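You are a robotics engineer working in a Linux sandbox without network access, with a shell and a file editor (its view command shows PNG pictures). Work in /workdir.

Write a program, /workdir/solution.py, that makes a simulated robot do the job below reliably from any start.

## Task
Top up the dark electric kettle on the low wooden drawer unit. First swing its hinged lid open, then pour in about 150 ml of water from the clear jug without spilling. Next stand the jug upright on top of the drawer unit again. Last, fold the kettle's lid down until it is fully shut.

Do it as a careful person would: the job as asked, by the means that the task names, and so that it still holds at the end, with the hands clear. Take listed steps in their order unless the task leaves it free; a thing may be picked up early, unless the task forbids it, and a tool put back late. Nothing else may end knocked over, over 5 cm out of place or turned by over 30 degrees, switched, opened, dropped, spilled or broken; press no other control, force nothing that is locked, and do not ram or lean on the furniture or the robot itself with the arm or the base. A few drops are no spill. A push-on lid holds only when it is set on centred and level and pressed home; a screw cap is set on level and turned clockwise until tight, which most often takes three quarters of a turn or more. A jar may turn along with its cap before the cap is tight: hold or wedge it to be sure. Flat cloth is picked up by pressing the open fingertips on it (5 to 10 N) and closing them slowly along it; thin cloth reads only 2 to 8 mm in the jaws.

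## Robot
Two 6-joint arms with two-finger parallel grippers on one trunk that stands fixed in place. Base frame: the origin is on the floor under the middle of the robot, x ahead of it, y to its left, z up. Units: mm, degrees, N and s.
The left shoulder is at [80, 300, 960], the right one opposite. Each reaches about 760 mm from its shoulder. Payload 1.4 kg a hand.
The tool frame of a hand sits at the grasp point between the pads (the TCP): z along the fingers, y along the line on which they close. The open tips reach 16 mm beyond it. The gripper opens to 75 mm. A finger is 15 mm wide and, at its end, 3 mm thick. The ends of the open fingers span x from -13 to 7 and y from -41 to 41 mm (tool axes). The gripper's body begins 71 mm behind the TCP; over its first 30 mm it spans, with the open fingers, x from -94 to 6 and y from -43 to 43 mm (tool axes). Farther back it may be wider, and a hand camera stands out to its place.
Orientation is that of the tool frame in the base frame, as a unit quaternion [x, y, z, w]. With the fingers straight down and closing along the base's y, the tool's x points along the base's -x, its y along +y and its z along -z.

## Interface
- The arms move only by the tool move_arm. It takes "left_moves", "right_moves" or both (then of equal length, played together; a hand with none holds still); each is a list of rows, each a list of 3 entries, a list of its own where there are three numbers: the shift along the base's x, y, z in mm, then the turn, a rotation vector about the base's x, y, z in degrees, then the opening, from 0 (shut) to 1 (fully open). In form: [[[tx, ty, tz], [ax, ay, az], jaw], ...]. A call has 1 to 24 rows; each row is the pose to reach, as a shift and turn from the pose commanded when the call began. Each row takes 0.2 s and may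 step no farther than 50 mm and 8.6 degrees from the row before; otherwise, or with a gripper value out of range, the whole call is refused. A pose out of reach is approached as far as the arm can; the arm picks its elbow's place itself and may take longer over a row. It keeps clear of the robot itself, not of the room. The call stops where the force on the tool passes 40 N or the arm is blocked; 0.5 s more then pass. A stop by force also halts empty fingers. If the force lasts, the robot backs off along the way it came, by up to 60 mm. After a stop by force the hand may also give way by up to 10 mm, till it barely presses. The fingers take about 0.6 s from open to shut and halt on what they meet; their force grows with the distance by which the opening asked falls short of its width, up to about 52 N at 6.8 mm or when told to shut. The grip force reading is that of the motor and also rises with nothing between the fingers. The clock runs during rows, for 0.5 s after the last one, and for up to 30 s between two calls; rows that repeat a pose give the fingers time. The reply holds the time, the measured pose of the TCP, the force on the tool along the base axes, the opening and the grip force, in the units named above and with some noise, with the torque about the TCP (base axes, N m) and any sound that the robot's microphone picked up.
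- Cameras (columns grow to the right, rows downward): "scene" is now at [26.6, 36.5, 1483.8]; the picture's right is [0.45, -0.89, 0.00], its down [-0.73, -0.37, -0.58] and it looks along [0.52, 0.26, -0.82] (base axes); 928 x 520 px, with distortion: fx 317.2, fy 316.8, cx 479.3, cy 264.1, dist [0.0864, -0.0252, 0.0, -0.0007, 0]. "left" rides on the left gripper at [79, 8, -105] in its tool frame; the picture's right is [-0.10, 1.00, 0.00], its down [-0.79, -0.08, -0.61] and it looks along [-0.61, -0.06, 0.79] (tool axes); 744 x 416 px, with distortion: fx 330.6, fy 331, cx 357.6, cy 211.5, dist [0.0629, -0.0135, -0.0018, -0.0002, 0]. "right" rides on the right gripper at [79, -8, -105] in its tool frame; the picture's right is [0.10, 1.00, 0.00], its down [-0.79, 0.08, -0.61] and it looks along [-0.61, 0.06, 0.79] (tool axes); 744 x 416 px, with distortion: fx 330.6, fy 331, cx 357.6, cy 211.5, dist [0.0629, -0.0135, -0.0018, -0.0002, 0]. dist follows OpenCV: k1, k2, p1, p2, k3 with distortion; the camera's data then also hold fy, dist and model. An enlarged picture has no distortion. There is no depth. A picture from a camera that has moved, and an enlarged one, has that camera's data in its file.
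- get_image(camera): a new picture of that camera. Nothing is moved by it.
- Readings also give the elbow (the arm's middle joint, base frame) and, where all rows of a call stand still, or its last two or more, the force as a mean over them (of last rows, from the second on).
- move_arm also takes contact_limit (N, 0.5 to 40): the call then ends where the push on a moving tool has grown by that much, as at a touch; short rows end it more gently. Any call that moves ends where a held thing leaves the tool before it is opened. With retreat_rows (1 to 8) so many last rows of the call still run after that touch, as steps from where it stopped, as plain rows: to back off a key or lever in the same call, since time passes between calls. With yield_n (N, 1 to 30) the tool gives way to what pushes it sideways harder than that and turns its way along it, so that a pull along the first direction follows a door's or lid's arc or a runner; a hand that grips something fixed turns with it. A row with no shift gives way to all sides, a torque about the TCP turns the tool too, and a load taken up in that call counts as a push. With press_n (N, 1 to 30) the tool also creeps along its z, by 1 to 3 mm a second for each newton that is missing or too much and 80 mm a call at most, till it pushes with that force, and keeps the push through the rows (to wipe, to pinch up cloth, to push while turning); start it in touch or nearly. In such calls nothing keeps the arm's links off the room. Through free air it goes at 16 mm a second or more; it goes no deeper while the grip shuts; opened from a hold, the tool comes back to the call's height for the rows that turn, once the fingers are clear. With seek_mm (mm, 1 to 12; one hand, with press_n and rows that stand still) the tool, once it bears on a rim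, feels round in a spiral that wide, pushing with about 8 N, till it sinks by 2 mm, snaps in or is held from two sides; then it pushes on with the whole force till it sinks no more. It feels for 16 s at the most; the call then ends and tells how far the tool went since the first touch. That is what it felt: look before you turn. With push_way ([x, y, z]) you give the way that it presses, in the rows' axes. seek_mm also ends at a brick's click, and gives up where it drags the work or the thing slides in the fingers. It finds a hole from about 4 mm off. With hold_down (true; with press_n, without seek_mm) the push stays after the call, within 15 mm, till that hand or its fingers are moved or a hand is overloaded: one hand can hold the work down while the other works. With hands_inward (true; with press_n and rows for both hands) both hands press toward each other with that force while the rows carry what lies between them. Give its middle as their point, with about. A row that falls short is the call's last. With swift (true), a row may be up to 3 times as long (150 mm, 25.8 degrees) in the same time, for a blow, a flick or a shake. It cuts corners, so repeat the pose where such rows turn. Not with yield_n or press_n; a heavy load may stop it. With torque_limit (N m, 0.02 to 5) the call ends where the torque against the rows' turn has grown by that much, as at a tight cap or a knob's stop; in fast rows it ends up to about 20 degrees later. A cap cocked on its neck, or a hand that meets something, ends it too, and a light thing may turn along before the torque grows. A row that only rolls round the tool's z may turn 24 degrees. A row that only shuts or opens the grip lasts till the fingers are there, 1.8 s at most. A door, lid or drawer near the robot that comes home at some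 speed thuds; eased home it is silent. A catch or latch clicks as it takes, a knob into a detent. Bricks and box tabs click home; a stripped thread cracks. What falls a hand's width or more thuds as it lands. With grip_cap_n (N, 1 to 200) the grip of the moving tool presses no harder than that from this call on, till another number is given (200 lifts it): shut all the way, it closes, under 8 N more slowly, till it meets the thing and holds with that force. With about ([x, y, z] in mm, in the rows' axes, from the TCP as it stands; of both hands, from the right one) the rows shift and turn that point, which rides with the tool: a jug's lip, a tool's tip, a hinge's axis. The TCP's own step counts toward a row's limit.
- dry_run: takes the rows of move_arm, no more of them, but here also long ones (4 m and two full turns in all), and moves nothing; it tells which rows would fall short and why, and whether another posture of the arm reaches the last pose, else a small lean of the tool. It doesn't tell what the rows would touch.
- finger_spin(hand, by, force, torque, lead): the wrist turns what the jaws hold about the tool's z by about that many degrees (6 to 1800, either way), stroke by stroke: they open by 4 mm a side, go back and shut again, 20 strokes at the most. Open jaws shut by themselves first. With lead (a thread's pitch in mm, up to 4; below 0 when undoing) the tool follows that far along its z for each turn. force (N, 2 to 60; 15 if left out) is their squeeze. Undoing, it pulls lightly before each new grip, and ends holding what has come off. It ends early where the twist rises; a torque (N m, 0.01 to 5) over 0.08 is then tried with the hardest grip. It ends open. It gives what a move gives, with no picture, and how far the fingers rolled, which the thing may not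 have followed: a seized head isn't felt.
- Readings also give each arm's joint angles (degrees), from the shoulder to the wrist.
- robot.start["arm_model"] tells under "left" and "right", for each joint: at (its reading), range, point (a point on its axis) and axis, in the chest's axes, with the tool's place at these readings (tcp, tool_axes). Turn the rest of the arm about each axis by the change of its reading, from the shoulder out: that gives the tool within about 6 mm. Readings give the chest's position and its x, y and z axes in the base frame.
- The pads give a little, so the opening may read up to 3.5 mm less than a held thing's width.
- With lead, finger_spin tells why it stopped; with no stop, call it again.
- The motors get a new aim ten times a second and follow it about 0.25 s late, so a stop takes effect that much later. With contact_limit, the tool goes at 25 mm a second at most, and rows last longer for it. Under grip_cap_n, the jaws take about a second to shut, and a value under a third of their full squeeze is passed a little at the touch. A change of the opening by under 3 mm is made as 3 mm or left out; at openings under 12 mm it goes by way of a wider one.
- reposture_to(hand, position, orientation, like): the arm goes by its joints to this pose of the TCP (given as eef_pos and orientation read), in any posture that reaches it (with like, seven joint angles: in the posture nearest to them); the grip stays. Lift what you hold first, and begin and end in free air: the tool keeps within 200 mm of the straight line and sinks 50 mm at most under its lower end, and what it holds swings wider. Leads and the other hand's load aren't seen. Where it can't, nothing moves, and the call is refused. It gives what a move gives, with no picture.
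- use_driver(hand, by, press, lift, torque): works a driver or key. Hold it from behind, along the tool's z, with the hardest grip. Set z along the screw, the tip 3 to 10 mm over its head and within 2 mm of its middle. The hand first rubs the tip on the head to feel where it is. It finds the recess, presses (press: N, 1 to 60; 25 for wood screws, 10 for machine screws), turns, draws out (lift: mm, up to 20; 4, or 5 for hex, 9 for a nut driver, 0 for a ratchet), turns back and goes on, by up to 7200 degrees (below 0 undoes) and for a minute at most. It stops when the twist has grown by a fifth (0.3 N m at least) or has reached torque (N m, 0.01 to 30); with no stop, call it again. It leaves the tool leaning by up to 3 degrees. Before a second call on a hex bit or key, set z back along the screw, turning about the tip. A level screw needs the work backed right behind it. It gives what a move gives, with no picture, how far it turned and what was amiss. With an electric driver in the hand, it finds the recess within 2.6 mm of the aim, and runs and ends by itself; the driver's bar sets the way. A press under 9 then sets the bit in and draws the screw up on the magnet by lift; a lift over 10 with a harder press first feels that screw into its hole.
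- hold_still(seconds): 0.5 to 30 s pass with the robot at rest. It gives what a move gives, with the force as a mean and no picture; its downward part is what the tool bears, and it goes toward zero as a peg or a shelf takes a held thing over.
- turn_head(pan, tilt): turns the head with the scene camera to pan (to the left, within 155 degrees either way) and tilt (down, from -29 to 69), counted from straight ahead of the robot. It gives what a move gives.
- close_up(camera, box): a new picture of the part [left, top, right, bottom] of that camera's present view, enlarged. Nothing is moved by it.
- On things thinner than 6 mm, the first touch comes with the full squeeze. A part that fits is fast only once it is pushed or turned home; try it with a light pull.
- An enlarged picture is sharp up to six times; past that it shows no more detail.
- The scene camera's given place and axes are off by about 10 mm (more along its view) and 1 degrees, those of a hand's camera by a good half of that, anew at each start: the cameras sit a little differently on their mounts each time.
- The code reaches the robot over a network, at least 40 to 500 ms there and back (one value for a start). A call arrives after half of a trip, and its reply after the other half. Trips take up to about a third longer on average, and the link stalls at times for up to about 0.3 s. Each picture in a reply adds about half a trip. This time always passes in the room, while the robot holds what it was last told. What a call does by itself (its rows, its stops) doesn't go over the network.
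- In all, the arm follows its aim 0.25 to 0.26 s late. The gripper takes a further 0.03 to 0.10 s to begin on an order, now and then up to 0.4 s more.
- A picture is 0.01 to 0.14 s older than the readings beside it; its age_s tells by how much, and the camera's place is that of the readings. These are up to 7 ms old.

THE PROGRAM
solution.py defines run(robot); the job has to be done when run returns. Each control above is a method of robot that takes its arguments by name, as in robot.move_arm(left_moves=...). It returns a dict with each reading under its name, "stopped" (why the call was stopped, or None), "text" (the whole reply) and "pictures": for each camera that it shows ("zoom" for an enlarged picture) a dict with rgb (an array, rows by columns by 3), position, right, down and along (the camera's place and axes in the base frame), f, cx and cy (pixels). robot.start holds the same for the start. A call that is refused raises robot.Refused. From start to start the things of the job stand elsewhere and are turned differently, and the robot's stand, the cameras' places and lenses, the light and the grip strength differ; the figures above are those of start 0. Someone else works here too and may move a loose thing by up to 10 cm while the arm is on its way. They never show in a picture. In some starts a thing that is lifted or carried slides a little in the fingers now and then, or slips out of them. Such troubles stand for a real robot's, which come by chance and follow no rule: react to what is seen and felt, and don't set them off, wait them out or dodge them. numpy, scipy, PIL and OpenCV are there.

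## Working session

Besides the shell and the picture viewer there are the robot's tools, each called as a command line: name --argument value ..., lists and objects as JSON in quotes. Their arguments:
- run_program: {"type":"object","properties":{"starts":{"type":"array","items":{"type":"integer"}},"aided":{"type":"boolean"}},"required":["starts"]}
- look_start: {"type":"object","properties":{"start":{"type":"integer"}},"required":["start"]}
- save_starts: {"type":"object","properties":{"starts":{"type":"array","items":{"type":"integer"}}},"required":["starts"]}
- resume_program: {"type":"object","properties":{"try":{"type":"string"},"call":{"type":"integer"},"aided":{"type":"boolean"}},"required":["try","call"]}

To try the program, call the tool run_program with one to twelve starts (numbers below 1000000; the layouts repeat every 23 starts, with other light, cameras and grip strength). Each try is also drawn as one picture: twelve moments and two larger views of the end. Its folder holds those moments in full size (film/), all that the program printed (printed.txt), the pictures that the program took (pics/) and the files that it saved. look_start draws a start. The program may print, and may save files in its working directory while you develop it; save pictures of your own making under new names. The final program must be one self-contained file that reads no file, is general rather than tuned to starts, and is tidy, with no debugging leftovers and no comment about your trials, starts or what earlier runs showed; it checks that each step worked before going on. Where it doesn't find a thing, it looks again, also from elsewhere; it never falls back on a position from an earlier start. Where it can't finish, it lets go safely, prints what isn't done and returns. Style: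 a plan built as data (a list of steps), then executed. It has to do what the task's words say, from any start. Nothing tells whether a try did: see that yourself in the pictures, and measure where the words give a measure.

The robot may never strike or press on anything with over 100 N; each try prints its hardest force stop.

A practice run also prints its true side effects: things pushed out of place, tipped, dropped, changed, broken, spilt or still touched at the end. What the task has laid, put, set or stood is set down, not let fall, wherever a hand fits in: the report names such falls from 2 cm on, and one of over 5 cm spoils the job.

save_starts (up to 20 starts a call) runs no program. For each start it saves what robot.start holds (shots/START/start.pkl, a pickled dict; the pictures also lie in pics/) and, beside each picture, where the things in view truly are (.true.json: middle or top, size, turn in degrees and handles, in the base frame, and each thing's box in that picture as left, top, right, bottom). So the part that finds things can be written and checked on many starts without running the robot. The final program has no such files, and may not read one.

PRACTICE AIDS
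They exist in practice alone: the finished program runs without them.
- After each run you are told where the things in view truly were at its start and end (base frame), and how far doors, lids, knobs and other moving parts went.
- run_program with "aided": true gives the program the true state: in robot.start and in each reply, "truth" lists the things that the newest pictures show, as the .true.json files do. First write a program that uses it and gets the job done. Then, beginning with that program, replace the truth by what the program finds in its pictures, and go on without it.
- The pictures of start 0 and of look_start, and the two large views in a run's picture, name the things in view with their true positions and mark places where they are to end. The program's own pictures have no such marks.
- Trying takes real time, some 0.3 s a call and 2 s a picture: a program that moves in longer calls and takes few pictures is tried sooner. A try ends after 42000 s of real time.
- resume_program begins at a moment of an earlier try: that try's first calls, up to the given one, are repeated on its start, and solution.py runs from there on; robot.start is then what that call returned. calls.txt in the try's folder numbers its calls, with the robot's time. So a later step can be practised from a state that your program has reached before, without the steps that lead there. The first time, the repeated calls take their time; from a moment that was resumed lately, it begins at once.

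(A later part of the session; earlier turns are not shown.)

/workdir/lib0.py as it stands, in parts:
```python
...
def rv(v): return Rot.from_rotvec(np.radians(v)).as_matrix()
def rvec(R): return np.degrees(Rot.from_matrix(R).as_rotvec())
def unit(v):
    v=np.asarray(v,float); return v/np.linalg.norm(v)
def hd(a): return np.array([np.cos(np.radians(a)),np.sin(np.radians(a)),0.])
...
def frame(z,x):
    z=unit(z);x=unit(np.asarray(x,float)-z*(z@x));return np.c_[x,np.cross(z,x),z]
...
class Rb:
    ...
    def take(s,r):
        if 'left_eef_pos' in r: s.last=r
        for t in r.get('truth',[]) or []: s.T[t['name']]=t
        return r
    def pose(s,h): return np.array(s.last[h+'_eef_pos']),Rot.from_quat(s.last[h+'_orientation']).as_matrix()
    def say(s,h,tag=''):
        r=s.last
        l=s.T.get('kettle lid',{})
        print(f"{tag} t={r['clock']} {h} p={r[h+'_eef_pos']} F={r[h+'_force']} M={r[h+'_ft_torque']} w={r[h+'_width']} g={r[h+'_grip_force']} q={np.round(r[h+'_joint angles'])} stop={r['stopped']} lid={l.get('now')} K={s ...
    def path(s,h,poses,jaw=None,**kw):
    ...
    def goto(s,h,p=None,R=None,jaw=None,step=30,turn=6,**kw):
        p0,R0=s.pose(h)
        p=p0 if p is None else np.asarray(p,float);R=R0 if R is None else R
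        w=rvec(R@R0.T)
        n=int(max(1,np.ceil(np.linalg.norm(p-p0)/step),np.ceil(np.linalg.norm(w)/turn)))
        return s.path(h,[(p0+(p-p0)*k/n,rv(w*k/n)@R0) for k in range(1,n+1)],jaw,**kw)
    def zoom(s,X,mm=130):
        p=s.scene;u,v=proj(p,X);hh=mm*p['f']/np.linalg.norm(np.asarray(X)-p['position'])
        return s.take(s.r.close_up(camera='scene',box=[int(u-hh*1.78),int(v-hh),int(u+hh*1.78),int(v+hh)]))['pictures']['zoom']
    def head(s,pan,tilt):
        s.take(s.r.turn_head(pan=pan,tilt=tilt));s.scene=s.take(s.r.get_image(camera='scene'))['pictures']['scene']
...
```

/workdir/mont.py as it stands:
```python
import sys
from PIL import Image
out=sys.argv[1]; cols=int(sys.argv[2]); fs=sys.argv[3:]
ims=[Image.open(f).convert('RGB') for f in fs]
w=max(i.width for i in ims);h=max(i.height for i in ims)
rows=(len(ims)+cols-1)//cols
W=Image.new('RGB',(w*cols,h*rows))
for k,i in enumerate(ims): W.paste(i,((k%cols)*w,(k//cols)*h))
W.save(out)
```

View /workdir/pics/a.png

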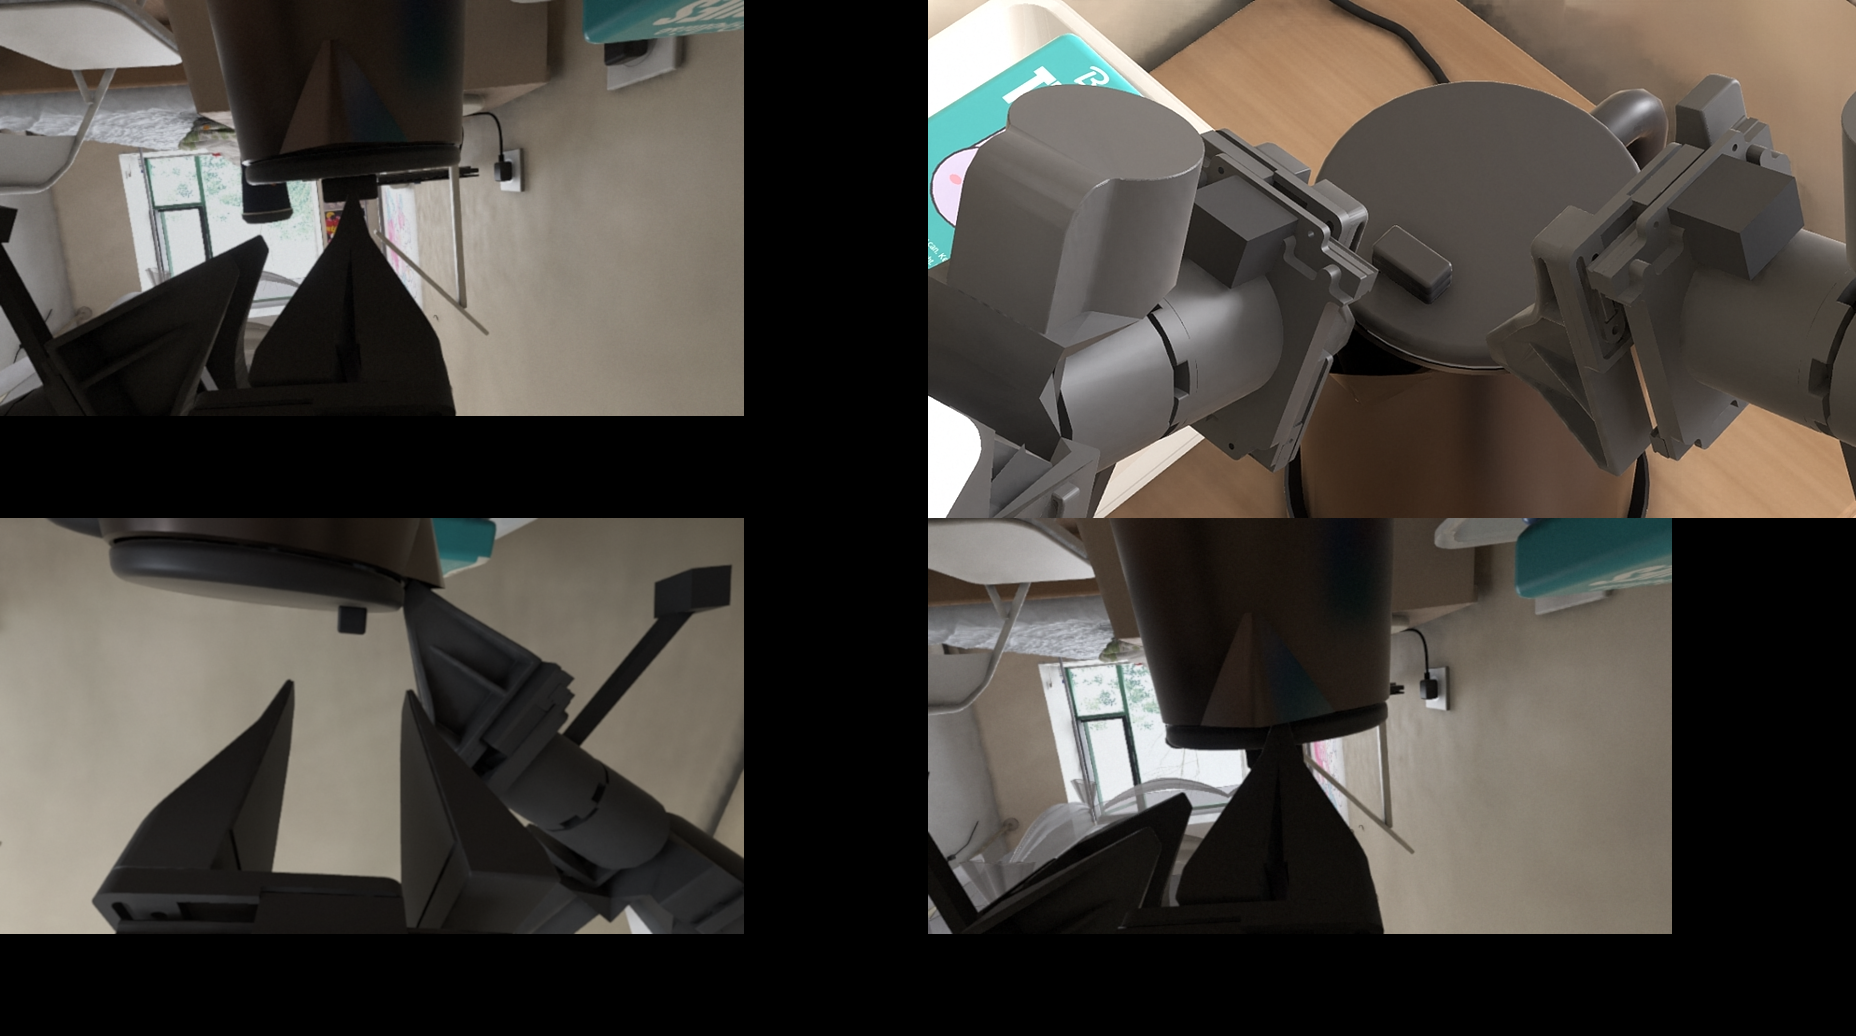

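```bash
cd /workdir; cat > e3.py <<'E'
def run(robot):
    b=Rb(robot);b.head(0,55)
    L=b.T['kettle lid'];kn=np.array(L['handles'][0]);pv=np.array(L['pivot']);ax=unit(L['axis']);c=np.array(L['centre'])
    d=np.cross(ax,Z)
    h='left'
    th=np.radians(60)
    R=frame(-Z*np.cos(th)+d*np.sin(th),-d)
    tip=np.array([7,0,16.])
    sp=c-d*83-ax*3;sp[2]=822
    p=sp-R@tip
    b.goto(h,b.pose(h)[0]+[-40,0,50])
    b.goto(h,p+Z*40-d*20,R,jaw=0);b.goto(h,p+Z*25,R);b.goto(h,p+Z*20,R);b.say(h)
    h='right'
    be=np.radians(22)
    Rr=frame(ax*np.cos(be)-Z*np.sin(be),-Z)
    pk=kn+Z*(16*np.sin(be)+7*np.cos(be)-5)
    b.goto(h,pk-ax*70+Z*25,Rr,jaw=0.45);b.goto(h,pk-ax*50+Z*15,Rr);b.say(h)
    h='left'
    b.goto(h,p-Z*25,R,step=4,contact_limit=8);b.say(h,'touch')
    for k in range(3):
        b.goto(h,b.pose(h)[0]-Z*5);b.say(h,'press')
    robot.get_image(camera='right');robot.get_image(camera='left')
    h='right'
    b.goto(h,pk+Z*10,Rr,step=10);b.say(h);b.goto(h,pk+Z*10,Rr,step=10);b.say(h)
    b.goto(h,pk-Z*15,Rr,step=4,contact_limit=6);b.say(h,'touch')
    robot.get_image(camera='right');robot.get_image(camera='left')
    b.goto(h,jaw=0);b.say(h,'grip')
    robot.get_image(camera='right');robot.get_image(camera='left')
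    p0,R0=b.pose(h)
    pr,Rp=p0,R0
    for a in (2,4,6,8,10,12,14,16,20,25,30,40,50,60,70,80,85):
        pn,Rn=pv+rv(ax*a)@(p0-pv),rv(ax*a)@R0
        pm,Rm=b.pose(h)
        b.goto(h,pm+pn-pr,Rn@Rp.T@Rm,step=5);pr,Rp=pn,Rn;b.say(h,a);print('     ',b.last['left_eef_pos'],b.last['left_force'],b.pose(h)[0]-pn,rvec(b.pose(h)[1]@Rn.T))
        if a in(10,40,85): robot.get_image(camera='right');robot.get_image(camera='left')
        if a>=16 and b.T['kettle lid']['now']<1:break
    b.goto(h,jaw=0.45);b.say(h)
    b.goto(h,b.pose(h)[0]-b.pose(h)[1][:,2]*50);b.say(h)
    b.take(robot.hold_still(seconds=2));b.zoom(kn);b.say(h)
E
sed -i "s/stop={r\['stopped'\]}/stop={(r['stopped'] or '')[:70]}/" lib0.py; cat lib0.py e3.py > solution.py
```

```text
(no output)
```

run_program --starts '[0]' --aided true

```text
start 0: the program ran to its end; ended at 35 s after 36 calls; force stops 0; side effects: kettle is still touched; kettle lid is still touched; picture: runs/007_start0/film.png
truly, at the start (base frame, mm): kettle lid middle [533.0, -17.0, 830.0], turned to -0.0 degrees (shut 0.0, open 85.0); water jug middle [382.0, 80.0, 660.0], turned 54.0 degrees; electric kettle middle [551.0, -32.0, 719.0], turned -40.0 degrees; pedestal top top [607.0, 49.0, 600.0], turned -45.0 degrees; tissue pack middle [590.0, 187.0, 761.0], turned -137.0 degrees; tissue pack middle [590.0, 187.0, 726.0], turned -133.0 degrees; tissue pack middle [590.0, 187.0, 691.0], turned -137.0 degrees; tissue pack middle [590.0, 187.0, 656.0], turned -133.0 degrees; cup lid middle [700.0, -403.0, 894.0], turned -135.0 degrees; clear tub middle [598.0, 202.0, 670.0], turned -135.0 degrees; takeaway cup middle [700.0, -403.0, 805.0], turned -135.0 degrees; tissue pack middle [590.0, 187.0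, 621.0], turned -137.0 degrees; small card box middle [757.0, -304.0, 767.0], turned -105.0 degrees; pedestal key middle [550.0, -234.0, 538.0], turned -135.0 degrees; pedestal lock middle [565.0, -222.0, 538.0], turned to 90.0 degrees (shut 0.0, open 90.0); kettle switch middle [617.0, -88.0, 639.0], turned to 0.0 degrees (shut 0.0, open 14.0)
truly, at the end (base frame, mm): kettle lid middle [534.0, -18.0, 830.0], turned to -0.0 degrees (shut 0.0, open 85.0); water jug middle [382.0, 80.0, 660.0], turned 54.0 degrees; electric kettle middle [551.0, -32.0, 719.0], turned -40.0 degrees; tissue pack middle [590.0, 187.0, 761.0], turned -137.0 degrees; tissue pack middle [590.0, 187.0, 726.0], turned -133.0 degrees; tissue pack middle [590.0, 187.0, 691.0], turned -137.0 degrees; kettle base middle [534.0, -18.0, 611.0], turned -40.0 degrees; tissue pack middle [590.0, 187.0, 656.0], turned -133.0 degrees; clear tub middle [598.0, 202.0, 670.0], turned -135.0 degrees; pedestal top drawer middle [553.0, -5.0, 488.0], slid to 0.0 (shut 0.0, open 330.0); kettle base cord middle [777.0, 14.0, 615.0]; pedestal lock middle [565.0, -222.0, 538.0], turned to 90.0 degrees (shut 0.0, open 90.0); kettle base plug middle [875.0, 98.0, 720.0], turned -45.0 degrees; small card box middle [757.0, -304.0, 767.0], turned -105.0 degrees; pedestal key middle [550.0, -234.0, 538.0], turned -135.0 degrees; cup lid middle [700.0, -403.0, 894.0], turned -135.0 degrees
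truly, parts that move: kettle lid turns from 0 (shut) to 85 (open) degrees: -0 at the start, -0 to 0.1 on the way, -0 at the end; pedestal lock turns from 0 (shut) to 90 (open) degrees: 90 at the start, 90 to 90 on the way, 90 at the end; kettle switch turns from 0 (shut) to 14 (open) degrees: 0 at the start, 0 to 0 on the way, 0 at the end; pedestal top drawer slides from 0 (shut) to 330 (open) mm: 0 at the start, 0 to 0 on the way, 0 at the end; desk lamp power button slides from 0 (shut) to 2 (open) mm: -0 at the start, -0 to -0 on the way, -0 at the end
0.0 K=[551.0, -32.0, 719.0] J=[[382.0, 80.0, 660.0], 54.0, 0] []
      [477.9, 41.5, 836.3] [-1.6, 2.2, 0.6] [ 0.9 -1.4 -6.5] [-2.1 -1.8  0.4]
6 t=26.2 right p=[507.6, 8.3, 847.6] F=[1.0, 2.1, -3.1] M=[-0.2, -0.59, 0.07] w=14.5 g=52.2 q=[ 29.  37.   0. 115. -39.  69.  -7.] stop= lid=0.1 K=[551.0, -32.0, 719.0] J=[[382.0, 80.0, 660.0], 54.0, 0] []
      [478.0, 41.3, 836.6] [-0.6, 1.8, 0.9] [ -0.1  -1.5 -10. ] [-2.7 -2.3  0.8]
8 t=27.0 right p=[508.0, 6.9, 848.5] F=[0.7, 1.6, -3.3] M=[-0.23, -0.66, 0.18] w=14.5 g=52.2 q=[ 28.  37.   0. 115. -39.  68.  -6.] stop= lid=0.1 K=[551.0, -33.0, 720.0] J=[[382.0, 80.0, 660.0], 54.0, 0] []
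      [478.2, 40.6, 837.3] [-1.6, 0.9, 0.9] [ -0.5  -2.2 -12.6] [-3.  -2.4  0.8]
10 t=27.8 right p=[509.2, 4.9, 849.9] F=[3.8, 3.4, -5.6] M=[-0.39, -0.71, 0.16] w=14.5 g=52.0 q=[ 28.  37.   0. 114. -37.  67.  -5.] stop= lid=0.1 K=[551.0, -33.0, 720.0] J=[[382.0, 80.0, 660.0], 54.0, 0] []
      [479.0, 40.0, 838.7] [-0.7, 1.1, 0.3] [ -0.2  -3.4 -14.8] [-3.7 -2.7  1.1]
12 t=28.9 right p=[512.1, 2.0, 851.8] F=[0.7, 1.1, -4.5] M=[-0.54, -0.62, 0.1] w=14.8 g=51.8 q=[ 27.  37.   0. 114. -36.  66.  -3.] stop= lid=0.1 K=[553.0, -35.0, 721.0] J=[[382.0, 80.0, 660.0], 54.0, 0] []
      [479.3, 39.7, 839.5] [-1.4, 0.4, 0.4] [  1.7  -5.5 -16.4] [-3.8 -2.7  0.7]
14 t=29.7 right p=[513.2, -0.1, 853.1] F=[0.9, 1.8, -6.3] M=[-0.32, -0.78, 0.17] w=14.8 g=52.1 q=[ 26.  37.   0. 113. -36.  65.  -2.] stop= lid=0.1 K=[553.0, -36.0, 722.0] J=[[382.0, 80.0, 660.0], 54.0, 0] []
      [479.3, 39.7, 839.5] [-0.6, 0.8, -0.2] [  1.7  -6.7 -18.6] [-4.2 -2.9  0.2]
16 t=30.5 right p=[515.8, -2.8, 855.5] F=[1.0, -0.4, -5.5] M=[-0.31, -0.79, 0.17] w=15.1 g=51.5 q=[ 26.  37.   0. 112. -35.  64.  -0.] stop= lid=0.1 K=[555.0, -38.0, 722.0] J=[[382.0, 80.0, 660.0], 54.0, 0] []
      [479.3, 39.7, 839.5] [-0.5, 0.2, 0.5] [  3.1  -8.4 -19.6] [-4.4 -3.  -0.2]
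 t=31.5 right p=[510.0, 4.1, 864.3] F=[-0.1, 0.2, -3.4] M=[-0.05, -0.13, -0.06] w=33.9 g=0.0 q=[ 26.  36.   0. 112. -34.  62.   4.] stop= lid=-0.0 K=[551.0, -32.0, 719.0] J=[[382.0, 80.0, 660.0], 54.0, 0] []
 t=32.5 right p=[485.0, -30.5, 890.0] F=[4.9, 4.1, -2.8] M=[0.06, -0.02, -0.1] w=33.9 g=0.1 q=[ 22.  27.   0. 122. -34.  59.   4.] stop= lid=-0.0 K=[551.0, -32.0, 719.0] J=[[382.0, 80.0, 660.0], 54.0, 0] []
 t=35.1 right p=[485.0, -30.5, 889.8] F=[3.6, 1.2, -1.6] M=[0.01, -0.05, -0.09] w=33.9 g=0.1 q=[ 22.  27.   0. 122. -34.  59.   4.] stop= lid=-0.0 K=[551.0, -32.0, 719.0] J=[[382.0, 80.0, 660.0], 54.0, 0] []
```

```bash
cd /workdir; D=$(ls -d runs/* | tail -1); echo $D; cut -c1-230 $D/printed.txt | head -32;  python3 mont.py pics/a.png 2 $(ls $D/pics/*.png | grep -v -e 000_ -e scene -e zoom| tail -10)
```

```text
runs/007_start0
 t=7.5 left p=[459.7, 39.3, 856.9] F=[-0.3, 0.4, 2.2] M=[0.08, 0.09, -0.03] w=0.0 g=35.3 q=[ 31.  23.   0. 129. -32.  82.  -5.] stop= lid=-0.0 K=[551.0, -32.0, 719.0] J=[[382.0, 80.0, 660.0], 54.0, 0] []
 t=11.7 right p=[462.9, -29.7, 859.1] F=[-3.5, -2.7, 2.3] M=[0.0, 0.07, 0.08] w=33.6 g=0.0 q=[ 27.  27.   0. 130. -42.  68.  -9.] stop= lid=-0.0 K=[551.0, -32.0, 719.0] J=[[382.0, 80.0, 660.0], 54.0, 0] []
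touch t=14.7 left p=[468.5, 36.1, 835.5] F=[-1.3, 1.8, 1.9] M=[0.07, 0.1, 0.0] w=0.0 g=35.5 q=[ 31.  29.   0. 130. -42.  82.  -5.] stop=stopped in row 12 (left hand): the force on the tool changed by as muc lid=-0.0 K=[551.0, -32.
press t=15.5 left p=[469.1, 36.8, 835.1] F=[-2.8, 1.0, 4.4] M=[0.0, 0.02, -0.03] w=0.0 g=35.2 q=[ 30.  29.   0. 130. -42.  82.  -5.] stop= lid=-0.0 K=[551.0, -32.0, 719.0] J=[[382.0, 80.0, 660.0], 54.0, 0] []
press t=16.4 left p=[472.2, 37.6, 835.3] F=[-4.7, 5.5, 4.5] M=[-0.11, -0.07, -0.03] w=0.0 g=35.6 q=[ 30.  30.   0. 130. -43.  82.  -5.] stop= lid=-0.0 K=[551.0, -32.0, 720.0] J=[[382.0, 80.0, 660.0], 54.0, 0] []
press t=17.2 left p=[475.7, 36.6, 836.6] F=[-4.7, 4.8, 7.7] M=[0.04, 0.11, -0.04] w=0.0 g=35.5 q=[ 30.  30.   0. 130. -46.  83.  -5.] stop= lid=-0.0 K=[552.0, -33.0, 720.0] J=[[382.0, 80.0, 660.0], 54.0, 0] []
 t=19.3 right p=[500.9, 8.7, 863.0] F=[-4.8, -2.8, 0.9] M=[0.05, -0.11, 0.07] w=33.6 g=0.0 q=[ 30.  34.   0. 117. -38.  71.  -8.] stop= lid=-0.0 K=[552.0, -33.0, 720.0] J=[[382.0, 80.0, 660.0], 54.0, 0] []
 t=20.1 right p=[501.2, 10.2, 860.9] F=[-6.2, -3.8, 2.7] M=[-0.02, -0.07, 0.07] w=33.6 g=0.1 q=[ 30.  34.   0. 117. -38.  71.  -8.] stop= lid=-0.0 K=[552.0, -33.0, 720.0] J=[[382.0, 80.0, 660.0], 54.0, 0] []
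touch t=22.3 right p=[504.1, 12.6, 846.1] F=[1.4, 1.0, -0.2] M=[-0.02, 0.05, -0.04] w=33.6 g=0.8 q=[ 30.  38.   0. 117. -42.  71.  -8.] stop=stopped in row 7 (right hand): the force on the tool changed by as muc lid=-0.0 K=[551.0,
grip t=23.6 right p=[505.8, 11.3, 846.6] F=[2.6, 1.0, -1.5] M=[0.25, -0.14, 0.13] w=14.5 g=51.6 q=[ 30.  38.   0. 117. -42.  72.  -8.] stop= lid=-0.0 K=[551.0, -32.0, 719.0] J=[[382.0, 80.0, 660.0], 54.0, 0] []
2 t=24.6 right p=[506.9, 9.6, 846.7] F=[-0.7, -0.4, -0.5] M=[0.13, -0.25, 0.12] w=14.5 g=51.5 q=[ 30.  38.   0. 116. -41.  72.  -8.] stop= lid=0.0 K=[551.0, -32.0, 719.0] J=[[382.0, 80.0, 660.0], 54.0, 0] []
      [477.8, 41.6, 836.1] [-1.3, 1.4, 1.4] [ 0.6 -1.3 -3.6] [-1.  -1.  -0.1]
4 t=25.4 right p=[507.8, 9.0, 847.4] F=[1.9, 1.6, -3.1] M=[-0.03, -0.39, 0.21] w=14.5 g=52.2 q=[ 29.  37.   0. 116. -40.  70.  -7.] stop= lid=0.0 K=[551.0, -32.0, 719.0] J=[[382.0, 80.0, 660.0], 54.0, 0] []
      [477.9, 41.5, 836.3] [-1.6, 2.2, 0.6] [ 0.9 -1.4 -6.5] [-2.1 -1.8  0.4]
6 t=26.2 right p=[507.6, 8.3, 847.6] F=[1.0, 2.1, -3.1] M=[-0.2, -0.59, 0.07] w=14.5 g=52.2 q=[ 29.  37.   0. 115. -39.  69.  -7.] stop= lid=0.1 K=[551.0, -32.0, 719.0] J=[[382.0, 80.0, 660.0], 54.0, 0] []
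      [478.0, 41.3, 836.6] [-0.6, 1.8, 0.9] [ -0.1  -1.5 -10. ] [-2.7 -2.3  0.8]
8 t=27.0 right p=[508.0, 6.9, 848.5] F=[0.7, 1.6, -3.3] M=[-0.23, -0.66, 0.18] w=14.5 g=52.2 q=[ 28.  37.   0. 115. -39.  68.  -6.] stop= lid=0.1 K=[551.0, -33.0, 720.0] J=[[382.0, 80.0, 660.0], 54.0, 0] []
      [478.2, 40.6, 837.3] [-1.6, 0.9, 0.9] [ -0.5  -2.2 -12.6] [-3.  -2.4  0.8]
10 t=27.8 right p=[509.2, 4.9, 849.9] F=[3.8, 3.4, -5.6] M=[-0.39, -0.71, 0.16] w=14.5 g=52.0 q=[ 28.  37.   0. 114. -37.  67.  -5.] stop= lid=0.1 K=[551.0, -33.0, 720.0] J=[[382.0, 80.0, 660.0], 54.0, 0] []
      [479.0, 40.0, 838.7] [-0.7, 1.1, 0.3] [ -0.2  -3.4 -14.8] [-3.7 -2.7  1.1]
12 t=28.9 right p=[512.1, 2.0, 851.8] F=[0.7, 1.1, -4.5] M=[-0.54, -0.62, 0.1] w=14.8 g=51.8 q=[ 27.  37.   0. 114. -36.  66.  -3.] stop= lid=0.1 K=[553.0, -35.0, 721.0] J=[[382.0, 80.0, 660.0], 54.0, 0] []
      [479.3, 39.7, 839.5] [-1.4, 0.4, 0.4] [  1.7  -5.5 -16.4] [-3.8 -2.7  0.7]
14 t=29.7 right p=[513.2, -0.1, 853.1] F=[0.9, 1.8, -6.3] M=[-0.32, -0.78, 0.17] w=14.8 g=52.1 q=[ 26.  37.   0. 113. -36.  65.  -2.] stop= lid=0.1 K=[553.0, -36.0, 722.0] J=[[382.0, 80.0, 660.0], 54.0, 0] []
      [479.3, 39.7, 839.5] [-0.6, 0.8, -0.2] [  1.7  -6.7 -18.6] [-4.2 -2.9  0.2]
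16 t=30.5 right p=[515.8, -2.8, 855.5] F=[1.0, -0.4, -5.5] M=[-0.31, -0.79, 0.17] w=15.1 g=51.5 q=[ 26.  37.   0. 112. -35.  64.  -0.] stop= lid=0.1 K=[555.0, -38.0, 722.0] J=[[382.0, 80.0, 660.0], 54.0, 0] []
      [479.3, 39.7, 839.5] [-0.5, 0.2, 0.5] [  3.1  -8.4 -19.6] [-4.4 -3.  -0.2]
 t=31.5 right p=[510.0, 4.1, 864.3] F=[-0.1, 0.2, -3.4] M=[-0.05, -0.13, -0.06] w=33.9 g=0.0 q=[ 26.  36.   0. 112. -34.  62.   4.] stop= lid=-0.0 K=[551.0, -32.0, 719.0] J=[[382.0, 80.0, 660.0], 54.0, 0] []
 t=32.5 right p=[485.0, -30.5, 890.0] F=[4.9, 4.1, -2.8] M=[0.06, -0.02, -0.1] w=33.9 g=0.1 q=[ 22.  27.   0. 122. -34.  59.   4.] stop= lid=-0.0 K=[551.0, -32.0, 719.0] J=[[382.0, 80.0, 660.0], 54.0, 0] []
 t=35.1 right p=[485.0, -30.5, 889.8] F=[3.6, 1.2, -1.6] M=[0.01, -0.05, -0.09] w=33.9 g=0.1 q=[ 22.  27.   0. 122. -34.  59.   4.] stop= lid=-0.0 K=[551.0, -32.0, 719.0] J=[[382.0, 80.0, 660.0], 54.0, 0] []
```

View /workdir/pics/a.png

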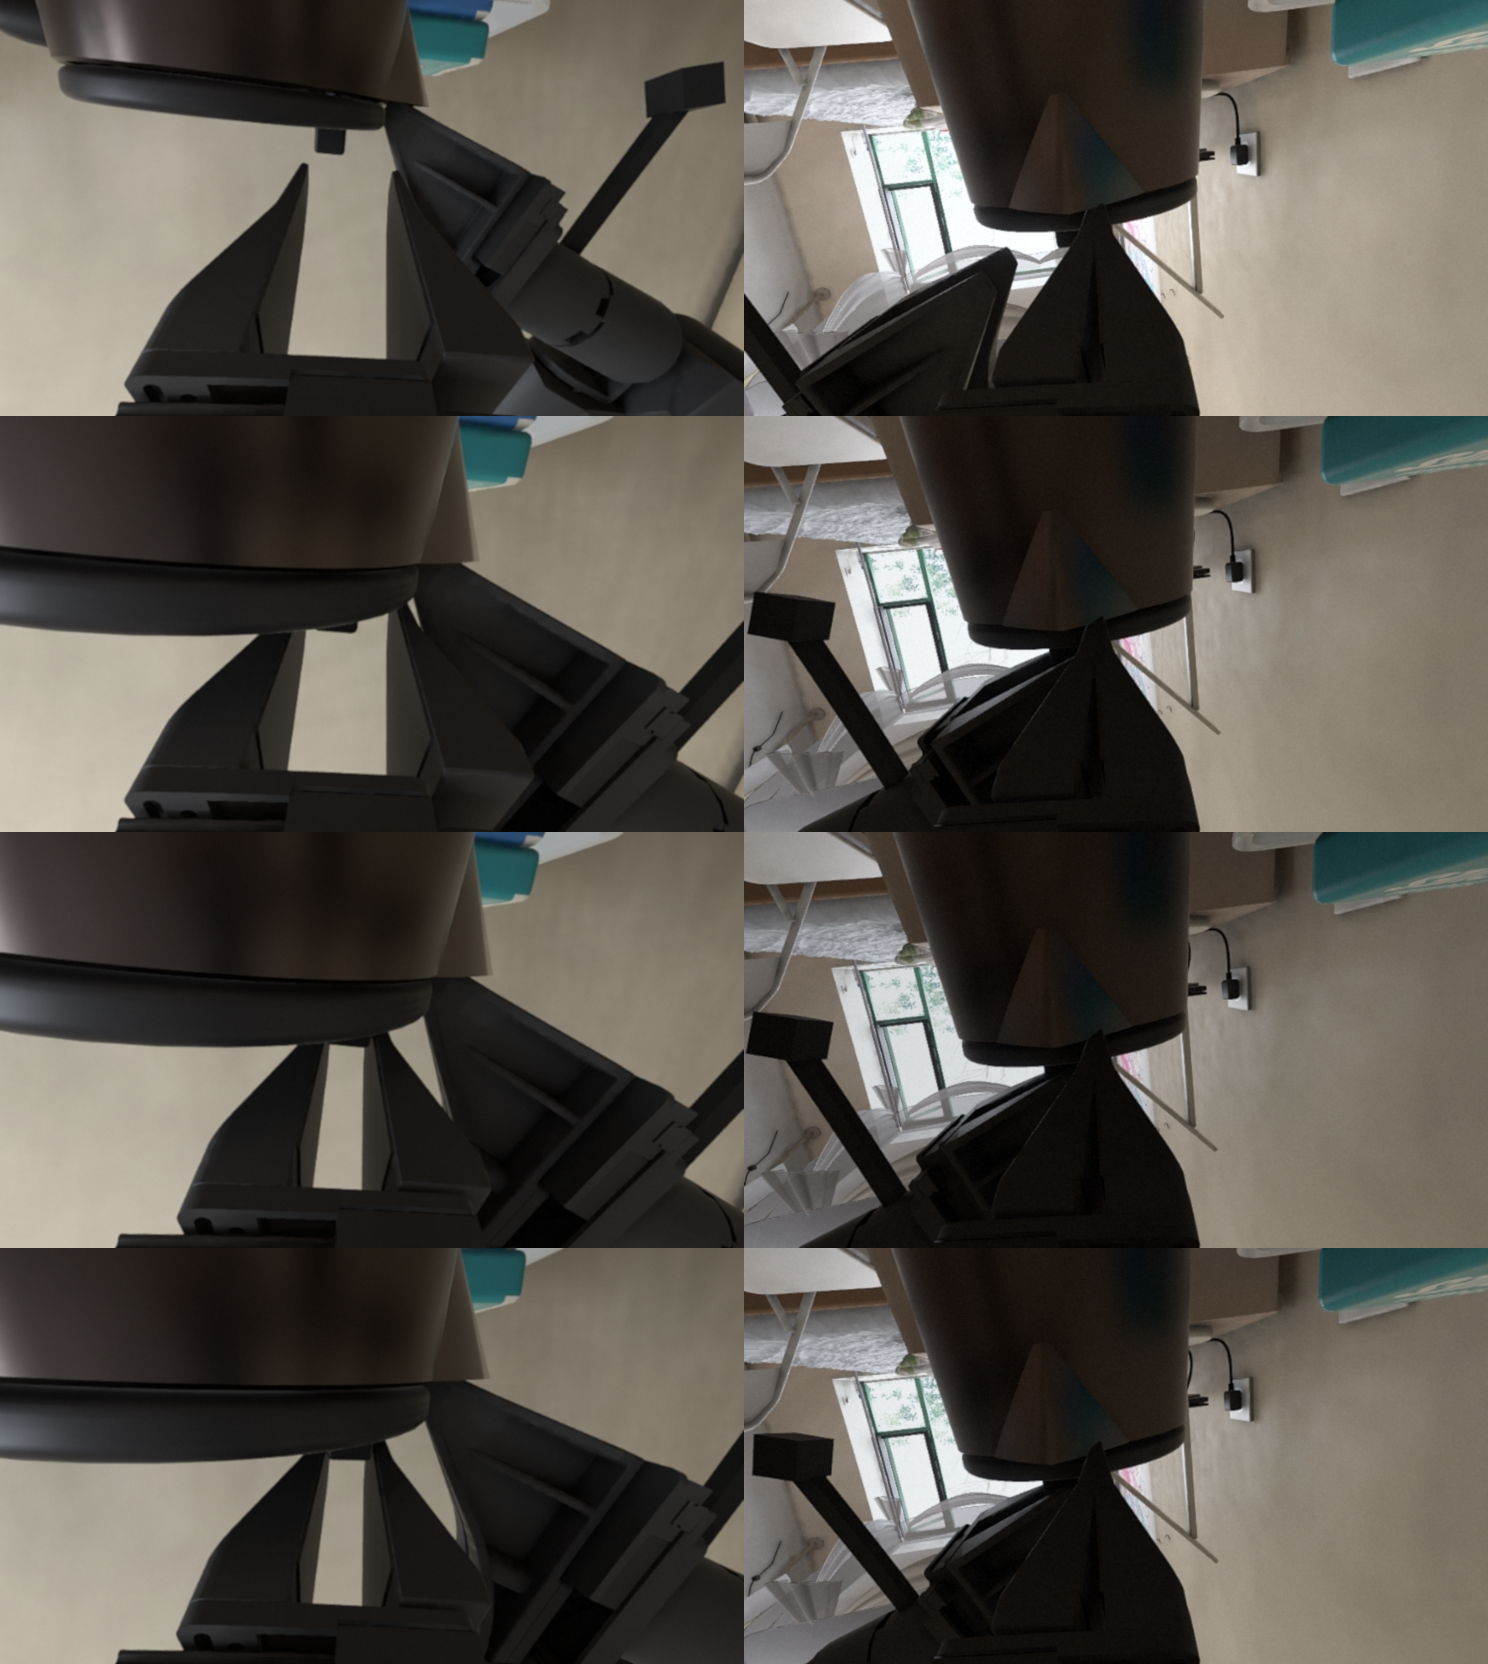

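```bash
cd /workdir; cat >> lib0.py <<'E'
def rel(b,h,dp=(0,0,0),dr=(0,0,0),n=1,still=0,**kw):
    dp=np.asarray(dp,float);dr=np.asarray(dr,float)
    rows=[[list(map(float,dp*k/n)),list(map(float,dr*k/n)),float(b.jaw[h])] for k in range(1,n+1)]
    rows+=[rows[-1]]*still
    return b.take(b.r.move_arm(**{h+'_moves':rows},**kw))
def two(b,tag):
    r=b.last;l=b.T['kettle lid'];k=b.T['electric kettle']
    print(tag,'t',r['clock'],'| L',r['left_eef_pos'],r['left_force'],'| R',r['right_eef_pos'],r['right_force'],r['right_ft_torque'],r['right_width'],'| lid',l['now'],'K',k['centre'],k['tilt'],(r['stopped'] or '')[:60],[x for x in r['text'].split('\n') if 'sound' in x or 'heard' in x or 'click' in x])
E
cat > e3.py <<'E'
def run(robot):
    b=Rb(robot);b.head(0,55)
    L=b.T['kettle lid'];kn=np.array(L['handles'][0]);pv=np.array(L['pivot']);ax=unit(L['axis']);c=np.array(L['centre'])
    d=np.cross(ax,Z)
    h='left'
    th=np.radians(65)
    R=frame(-Z*np.cos(th)+hd(-60)*np.sin(th),-Z)
    tip=np.array([7,0,16.])
    sp=c-d*83-ax*3;sp[2]=822
    p=sp-R@tip
    b.goto(h,b.pose(h)[0]+[-40,0,50])
    b.goto(h,p+Z*40-d*20,R,jaw=0);b.goto(h,p+Z*25,R);b.goto(h,p+Z*20,R)
    h='right'
    be=np.radians(22)
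    Rr=frame(ax*np.cos(be)-Z*np.sin(be),-Z)
    pk=kn+Z*(16*np.sin(be)+7*np.cos(be)-5)
    b.goto(h,pk-ax*70+Z*25,Rr,jaw=0.4);b.goto(h,pk-ax*50+Z*15,Rr)
    b.goto(h,pk+Z*10,Rr,step=10);b.goto(h,pk+Z*10,Rr,step=10)
    b.goto(h,pk-Z*25,Rr,step=4,contact_limit=5);two(b,'touch')
    b.goto(h,jaw=0);two(b,'grip')
    h='left'
    b.goto(h,p-Z*25,R,step=4,contact_limit=6);two(b,'touch')
    r=rel(b,h,still=12,press_n=18,push_way=[0,0,-1],hold_down=True);two(b,'press');print(r['text'].split('\n')[0],[x for x in r['text'].split('\n') if not x.startswith(('left','right','chest','head'))])
    robot.get_image(camera='right');robot.get_image(camera='left')
    h='right'
    for k in range(14):
        rel(b,h,Z*10,n=2,still=1);two(b,k)
        if b.T['kettle lid']['now']>2:break
    robot.get_image(camera='right');robot.get_image(camera='left')
    b.take(robot.hold_still(seconds=1));two(b,'end')
E
cat lib0.py e3.py > solution.py
```

```text
(no output)
```

run_program --starts '[0]' --aided true

```text
start 0: the program ran to its end; ended at 44 s after 33 calls; force stops 0; side effects: kettle was pushed out of place; kettle is still touched; kettle lid is still touched; picture: runs/008_start0/film.png
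truly, at the start (base frame, mm): kettle lid middle [533.0, -17.0, 830.0], turned to -0.0 degrees (shut 0.0, open 85.0); water jug middle [382.0, 80.0, 660.0], turned 54.0 degrees; electric kettle middle [551.0, -32.0, 719.0], turned -40.0 degrees; pedestal top top [607.0, 49.0, 600.0], turned -45.0 degrees; tissue pack middle [590.0, 187.0, 761.0], turned -137.0 degrees; tissue pack middle [590.0, 187.0, 726.0], turned -133.0 degrees; tissue pack middle [590.0, 187.0, 691.0], turned -137.0 degrees; tissue pack middle [590.0, 187.0, 656.0], turned -133.0 degrees; cup lid middle [700.0, -403.0, 894.0], turned -135.0 degrees; clear tub middle [598.0, 202.0, 670.0], turned -135.0 degrees; takeaway cup middle [700.0, -403.0, 805.0], turned -135.0 degrees; tissue pack middle [590.0, 187.0, 621.0], turned -137.0 degrees; small card box middle [757.0, -304.0, 767.0], turned -105.0 degrees; pedestal key middle [550.0, -234.0, 538.0], turned -135.0 degrees; pedestal lock middle [565.0, -222.0, 538.0], turned to 90.0 degrees (shut 0.0, open 90.0); kettle switch middle [617.0, -88.0, 639.0], turned to 0.0 degrees (shut 0.0, open 14.0)
truly, at the end (base frame, mm): kettle lid middle [515.0, -63.0, 842.0], turned to 1.0 degrees (shut 0.0, open 85.0); water jug middle [382.0, 80.0, 660.0], turned 54.0 degrees; electric kettle middle [546.0, -58.0, 732.0], turned -49.0 degrees; tissue pack middle [590.0, 187.0, 761.0], turned -137.0 degrees; tissue pack middle [590.0, 187.0, 726.0], turned -133.0 degrees; kettle base middle [538.0, -18.0, 612.0], turned -43.0 degrees; clear tub middle [598.0, 202.0, 670.0], turned -135.0 degrees; pedestal top drawer middle [553.0, -5.0, 488.0], slid to 0.0 (shut 0.0, open 330.0); kettle base cord middle [780.0, 11.0, 615.0]; small card box middle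 [757.0, -304.0, 767.0], turned -105.0 degrees; pedestal key middle [550.0, -234.0, 538.0], turned -135.0 degrees; kettle base plug middle [875.0, 98.0, 720.0], turned -45.0 degrees; cup lid middle [700.0, -403.0, 894.0], turned -135.0 degrees; takeaway cup middle [700.0, -403.0, 805.0], turned -135.0 degrees; desk lamp power button middle [884.0, -198.0, 746.0], slid to -0.0 (shut 0.0, open 2.0)
truly, parts that move: kettle lid turns from 0 (shut) to 85 (open) degrees: -0 at the start, -0 to 1 on the way, 1 at the end; pedestal lock turns from 0 (shut) to 90 (open) degrees: 90 at the start, 90 to 90 on the way, 90 at the end; kettle switch turns from 0 (shut) to 14 (open) degrees: 0 at the start, 0 to 0 on the way, 0 at the end; pedestal top drawer slides from 0 (shut) to 330 (open) mm: 0 at the start, 0 to 0 on the way, 0 at the end; desk lamp power button slides from 0 (shut) to 2 (open) mm: -0 at the start, -0 to -0 on the way, -0 at the end
id -0.0 K [554.0, -35.0, 721.0] 2  []
clock: 24.2 ['clock: 24.2']
0 t 25.8 | L [487.4, 39.5, 834.4] [-13.8, 15.6, 19.1] | R [515.5, 9.4, 849.0] [6.0, 1.7, -6.0] [0.6, 0.28, 0.11] 14.5 | lid -0.0 K [555.0, -36.0, 721.0] 2  []
1 t 27.2 | L [488.1, 36.1, 835.5] [-16.9, 15.3, 20.0] | R [515.6, 5.4, 851.3] [8.7, 2.4, -8.6] [0.68, 0.37, 0.15] 14.5 | lid -0.0 K [555.0, -39.0, 722.0] 3  []
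2 t 28.4 | L [488.1, 33.2, 836.6] [-14.0, 14.5, 18.3] | R [515.0, 2.1, 853.2] [7.5, 1.2, -8.9] [0.63, 0.24, 0.07] 14.5 | lid -0.0 K [555.0, -41.0, 723.0] 4  []
3 t 29.6 | L [486.3, 30.6, 837.8] [-14.0, 11.8, 17.5] | R [512.9, -1.2, 855.4] [10.1, 1.9, -13.0] [0.85, 0.03, 0.1] 14.5 | lid -0.0 K [554.0, -43.0, 724.0] 5  []
4 t 30.8 | L [485.1, 28.3, 838.7] [-13.4, 12.7, 18.4] | R [510.9, -4.3, 857.0] [8.4, 2.2, -11.3] [0.71, 0.06, 0.01] 14.5 | lid 0.0 K [554.0, -44.0, 725.0] 6  []
5 t 32.0 | L [486.4, 27.2, 840.8] [-12.1, 11.8, 16.4] | R [508.4, -8.3, 859.5] [7.7, 0.3, -11.6] [0.64, 0.1, -0.03] 14.5 | lid 0.0 K [553.0, -46.0, 727.0] 7  []
6 t 33.2 | L [485.5, 25.4, 841.4] [-12.7, 11.6, 16.0] | R [506.8, -10.6, 860.7] [7.8, 0.7, -13.0] [0.76, 0.01, 0.03] 14.5 | lid 0.0 K [552.0, -47.0, 727.0] 8  []
7 t 34.4 | L [484.1, 23.2, 842.1] [-12.8, 11.3, 16.9] | R [504.9, -13.4, 862.4] [8.3, 1.0, -14.5] [0.66, 0.07, -0.03] 14.5 | lid 0.0 K [551.0, -49.0, 728.0] 9  []
8 t 35.6 | L [482.9, 20.7, 843.0] [-12.9, 9.3, 16.3] | R [503.5, -16.4, 863.6] [8.7, 1.2, -15.9] [0.47, 0.22, -0.03] 14.5 | lid 0.0 K [550.0, -50.0, 729.0] 10  []
9 t 36.8 | L [482.1, 18.9, 843.6] [-12.7, 8.9, 17.1] | R [502.2, -18.6, 865.3] [9.4, 0.8, -16.6] [0.56, 0.01, -0.01] 14.5 | lid 0.1 K [550.0, -52.0, 729.0] 11  []
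10 t 38.0 | L [480.6, 17.0, 844.4] [-13.5, 7.4, 16.4] | R [500.3, -21.1, 866.4] [9.6, 0.4, -18.3] [0.59, 0.03, 0.03] 14.5 | lid 0.1 K [549.0, -53.0, 730.0] 12  []
11 t 39.2 | L [479.4, 15.3, 845.4] [-12.8, 8.3, 17.2] | R [497.9, -24.1, 868.1] [9.6, 0.9, -19.5] [0.43, 0.03, 0.01] 14.5 | lid 0.1 K [548.0, -55.0, 731.0] 13  []
12 t 40.4 | L [478.1, 13.9, 846.0] [-14.1, 8.0, 17.5] | R [495.4, -27.2, 869.9] [13.5, 1.6, -23.8] [0.73, -0.01, 0.11] 14.5 | lid 0.3 K [546.0, -57.0, 732.0] 14  []
13 t 41.6 | L [477.5, 13.0, 846.3] [-14.1, 8.0, 17.0] | R [493.7, -28.8, 871.4] [5.9, -1.4, -22.9] [0.61, 0.01, 0.05] 14.5 | lid 0.9 K [546.0, -58.0, 732.0] 14  []
end t 43.5 | L [477.5, 13.0, 846.3] [-12.2, 7.0, 15.9] | R [493.7, -28.8, 871.5] [10.2, 0.0, -21.9] [0.44, 0.09, 0.05] 14.5 | lid 1.0 K [546.0, -58.0, 732.0] 14  []
```

```bash
cd /workdir; D=$(ls -d runs/* | tail -1); echo $D; cut -c1-330 $D/printed.txt | head -12;  python3 mont.py pics/a.png 2 $(ls $D/pics/*.png | grep -v -e 000_ -e scene -e zoom| tail -4)
```

```text
runs/008_start0
touch t 17.6 | L [461.0, 43.3, 854.8] [-0.4, 0.5, -0.4] | R [508.8, 14.6, 845.1] [-0.6, -0.1, -0.2] [0.03, -0.06, 0.01] 29.6 | lid -0.0 K [551.0, -32.0, 719.0] 0 stopped in row 9 (right hand): the force on the tool changed []
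grip t 18.6 | L [461.0, 43.3, 854.8] [0.2, -0.3, 0.4] | R [508.3, 14.6, 844.8] [0.9, 0.4, -1.2] [0.06, 0.2, 0.12] 14.2 | lid -0.0 K [551.0, -32.0, 719.0] 0  []
touch t 21.0 | L [465.9, 41.3, 834.5] [-0.6, 0.7, 0.0] | R [508.2, 14.7, 844.8] [0.0, -0.1, -0.3] [0.02, 0.11, 0.09] 14.2 | lid -0.0 K [551.0, -32.0, 719.0] 0 stopped in row 9 (left hand): the force on the tool changed  []
press t 24.2 | L [484.6, 41.0, 833.6] [-12.5, 13.2, 16.2] | R [513.1, 10.9, 847.4] [0.2, -0.2, 0.1] [0.26, 0.36, 0.1] 14.2 | lid -0.0 K [554.0, -35.0, 721.0] 2  []
clock: 24.2 ['clock: 24.2']
0 t 25.8 | L [487.4, 39.5, 834.4] [-13.8, 15.6, 19.1] | R [515.5, 9.4, 849.0] [6.0, 1.7, -6.0] [0.6, 0.28, 0.11] 14.5 | lid -0.0 K [555.0, -36.0, 721.0] 2  []
1 t 27.2 | L [488.1, 36.1, 835.5] [-16.9, 15.3, 20.0] | R [515.6, 5.4, 851.3] [8.7, 2.4, -8.6] [0.68, 0.37, 0.15] 14.5 | lid -0.0 K [555.0, -39.0, 722.0] 3  []
2 t 28.4 | L [488.1, 33.2, 836.6] [-14.0, 14.5, 18.3] | R [515.0, 2.1, 853.2] [7.5, 1.2, -8.9] [0.63, 0.24, 0.07] 14.5 | lid -0.0 K [555.0, -41.0, 723.0] 4  []
3 t 29.6 | L [486.3, 30.6, 837.8] [-14.0, 11.8, 17.5] | R [512.9, -1.2, 855.4] [10.1, 1.9, -13.0] [0.85, 0.03, 0.1] 14.5 | lid -0.0 K [554.0, -43.0, 724.0] 5  []
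4 t 30.8 | L [485.1, 28.3, 838.7] [-13.4, 12.7, 18.4] | R [510.9, -4.3, 857.0] [8.4, 2.2, -11.3] [0.71, 0.06, 0.01] 14.5 | lid 0.0 K [554.0, -44.0, 725.0] 6  []
5 t 32.0 | L [486.4, 27.2, 840.8] [-12.1, 11.8, 16.4] | R [508.4, -8.3, 859.5] [7.7, 0.3, -11.6] [0.64, 0.1, -0.03] 14.5 | lid 0.0 K [553.0, -46.0, 727.0] 7  []
6 t 33.2 | L [485.5, 25.4, 841.4] [-12.7, 11.6, 16.0] | R [506.8, -10.6, 860.7] [7.8, 0.7, -13.0] [0.76, 0.01, 0.03] 14.5 | lid 0.0 K [552.0, -47.0, 727.0] 8  []
```

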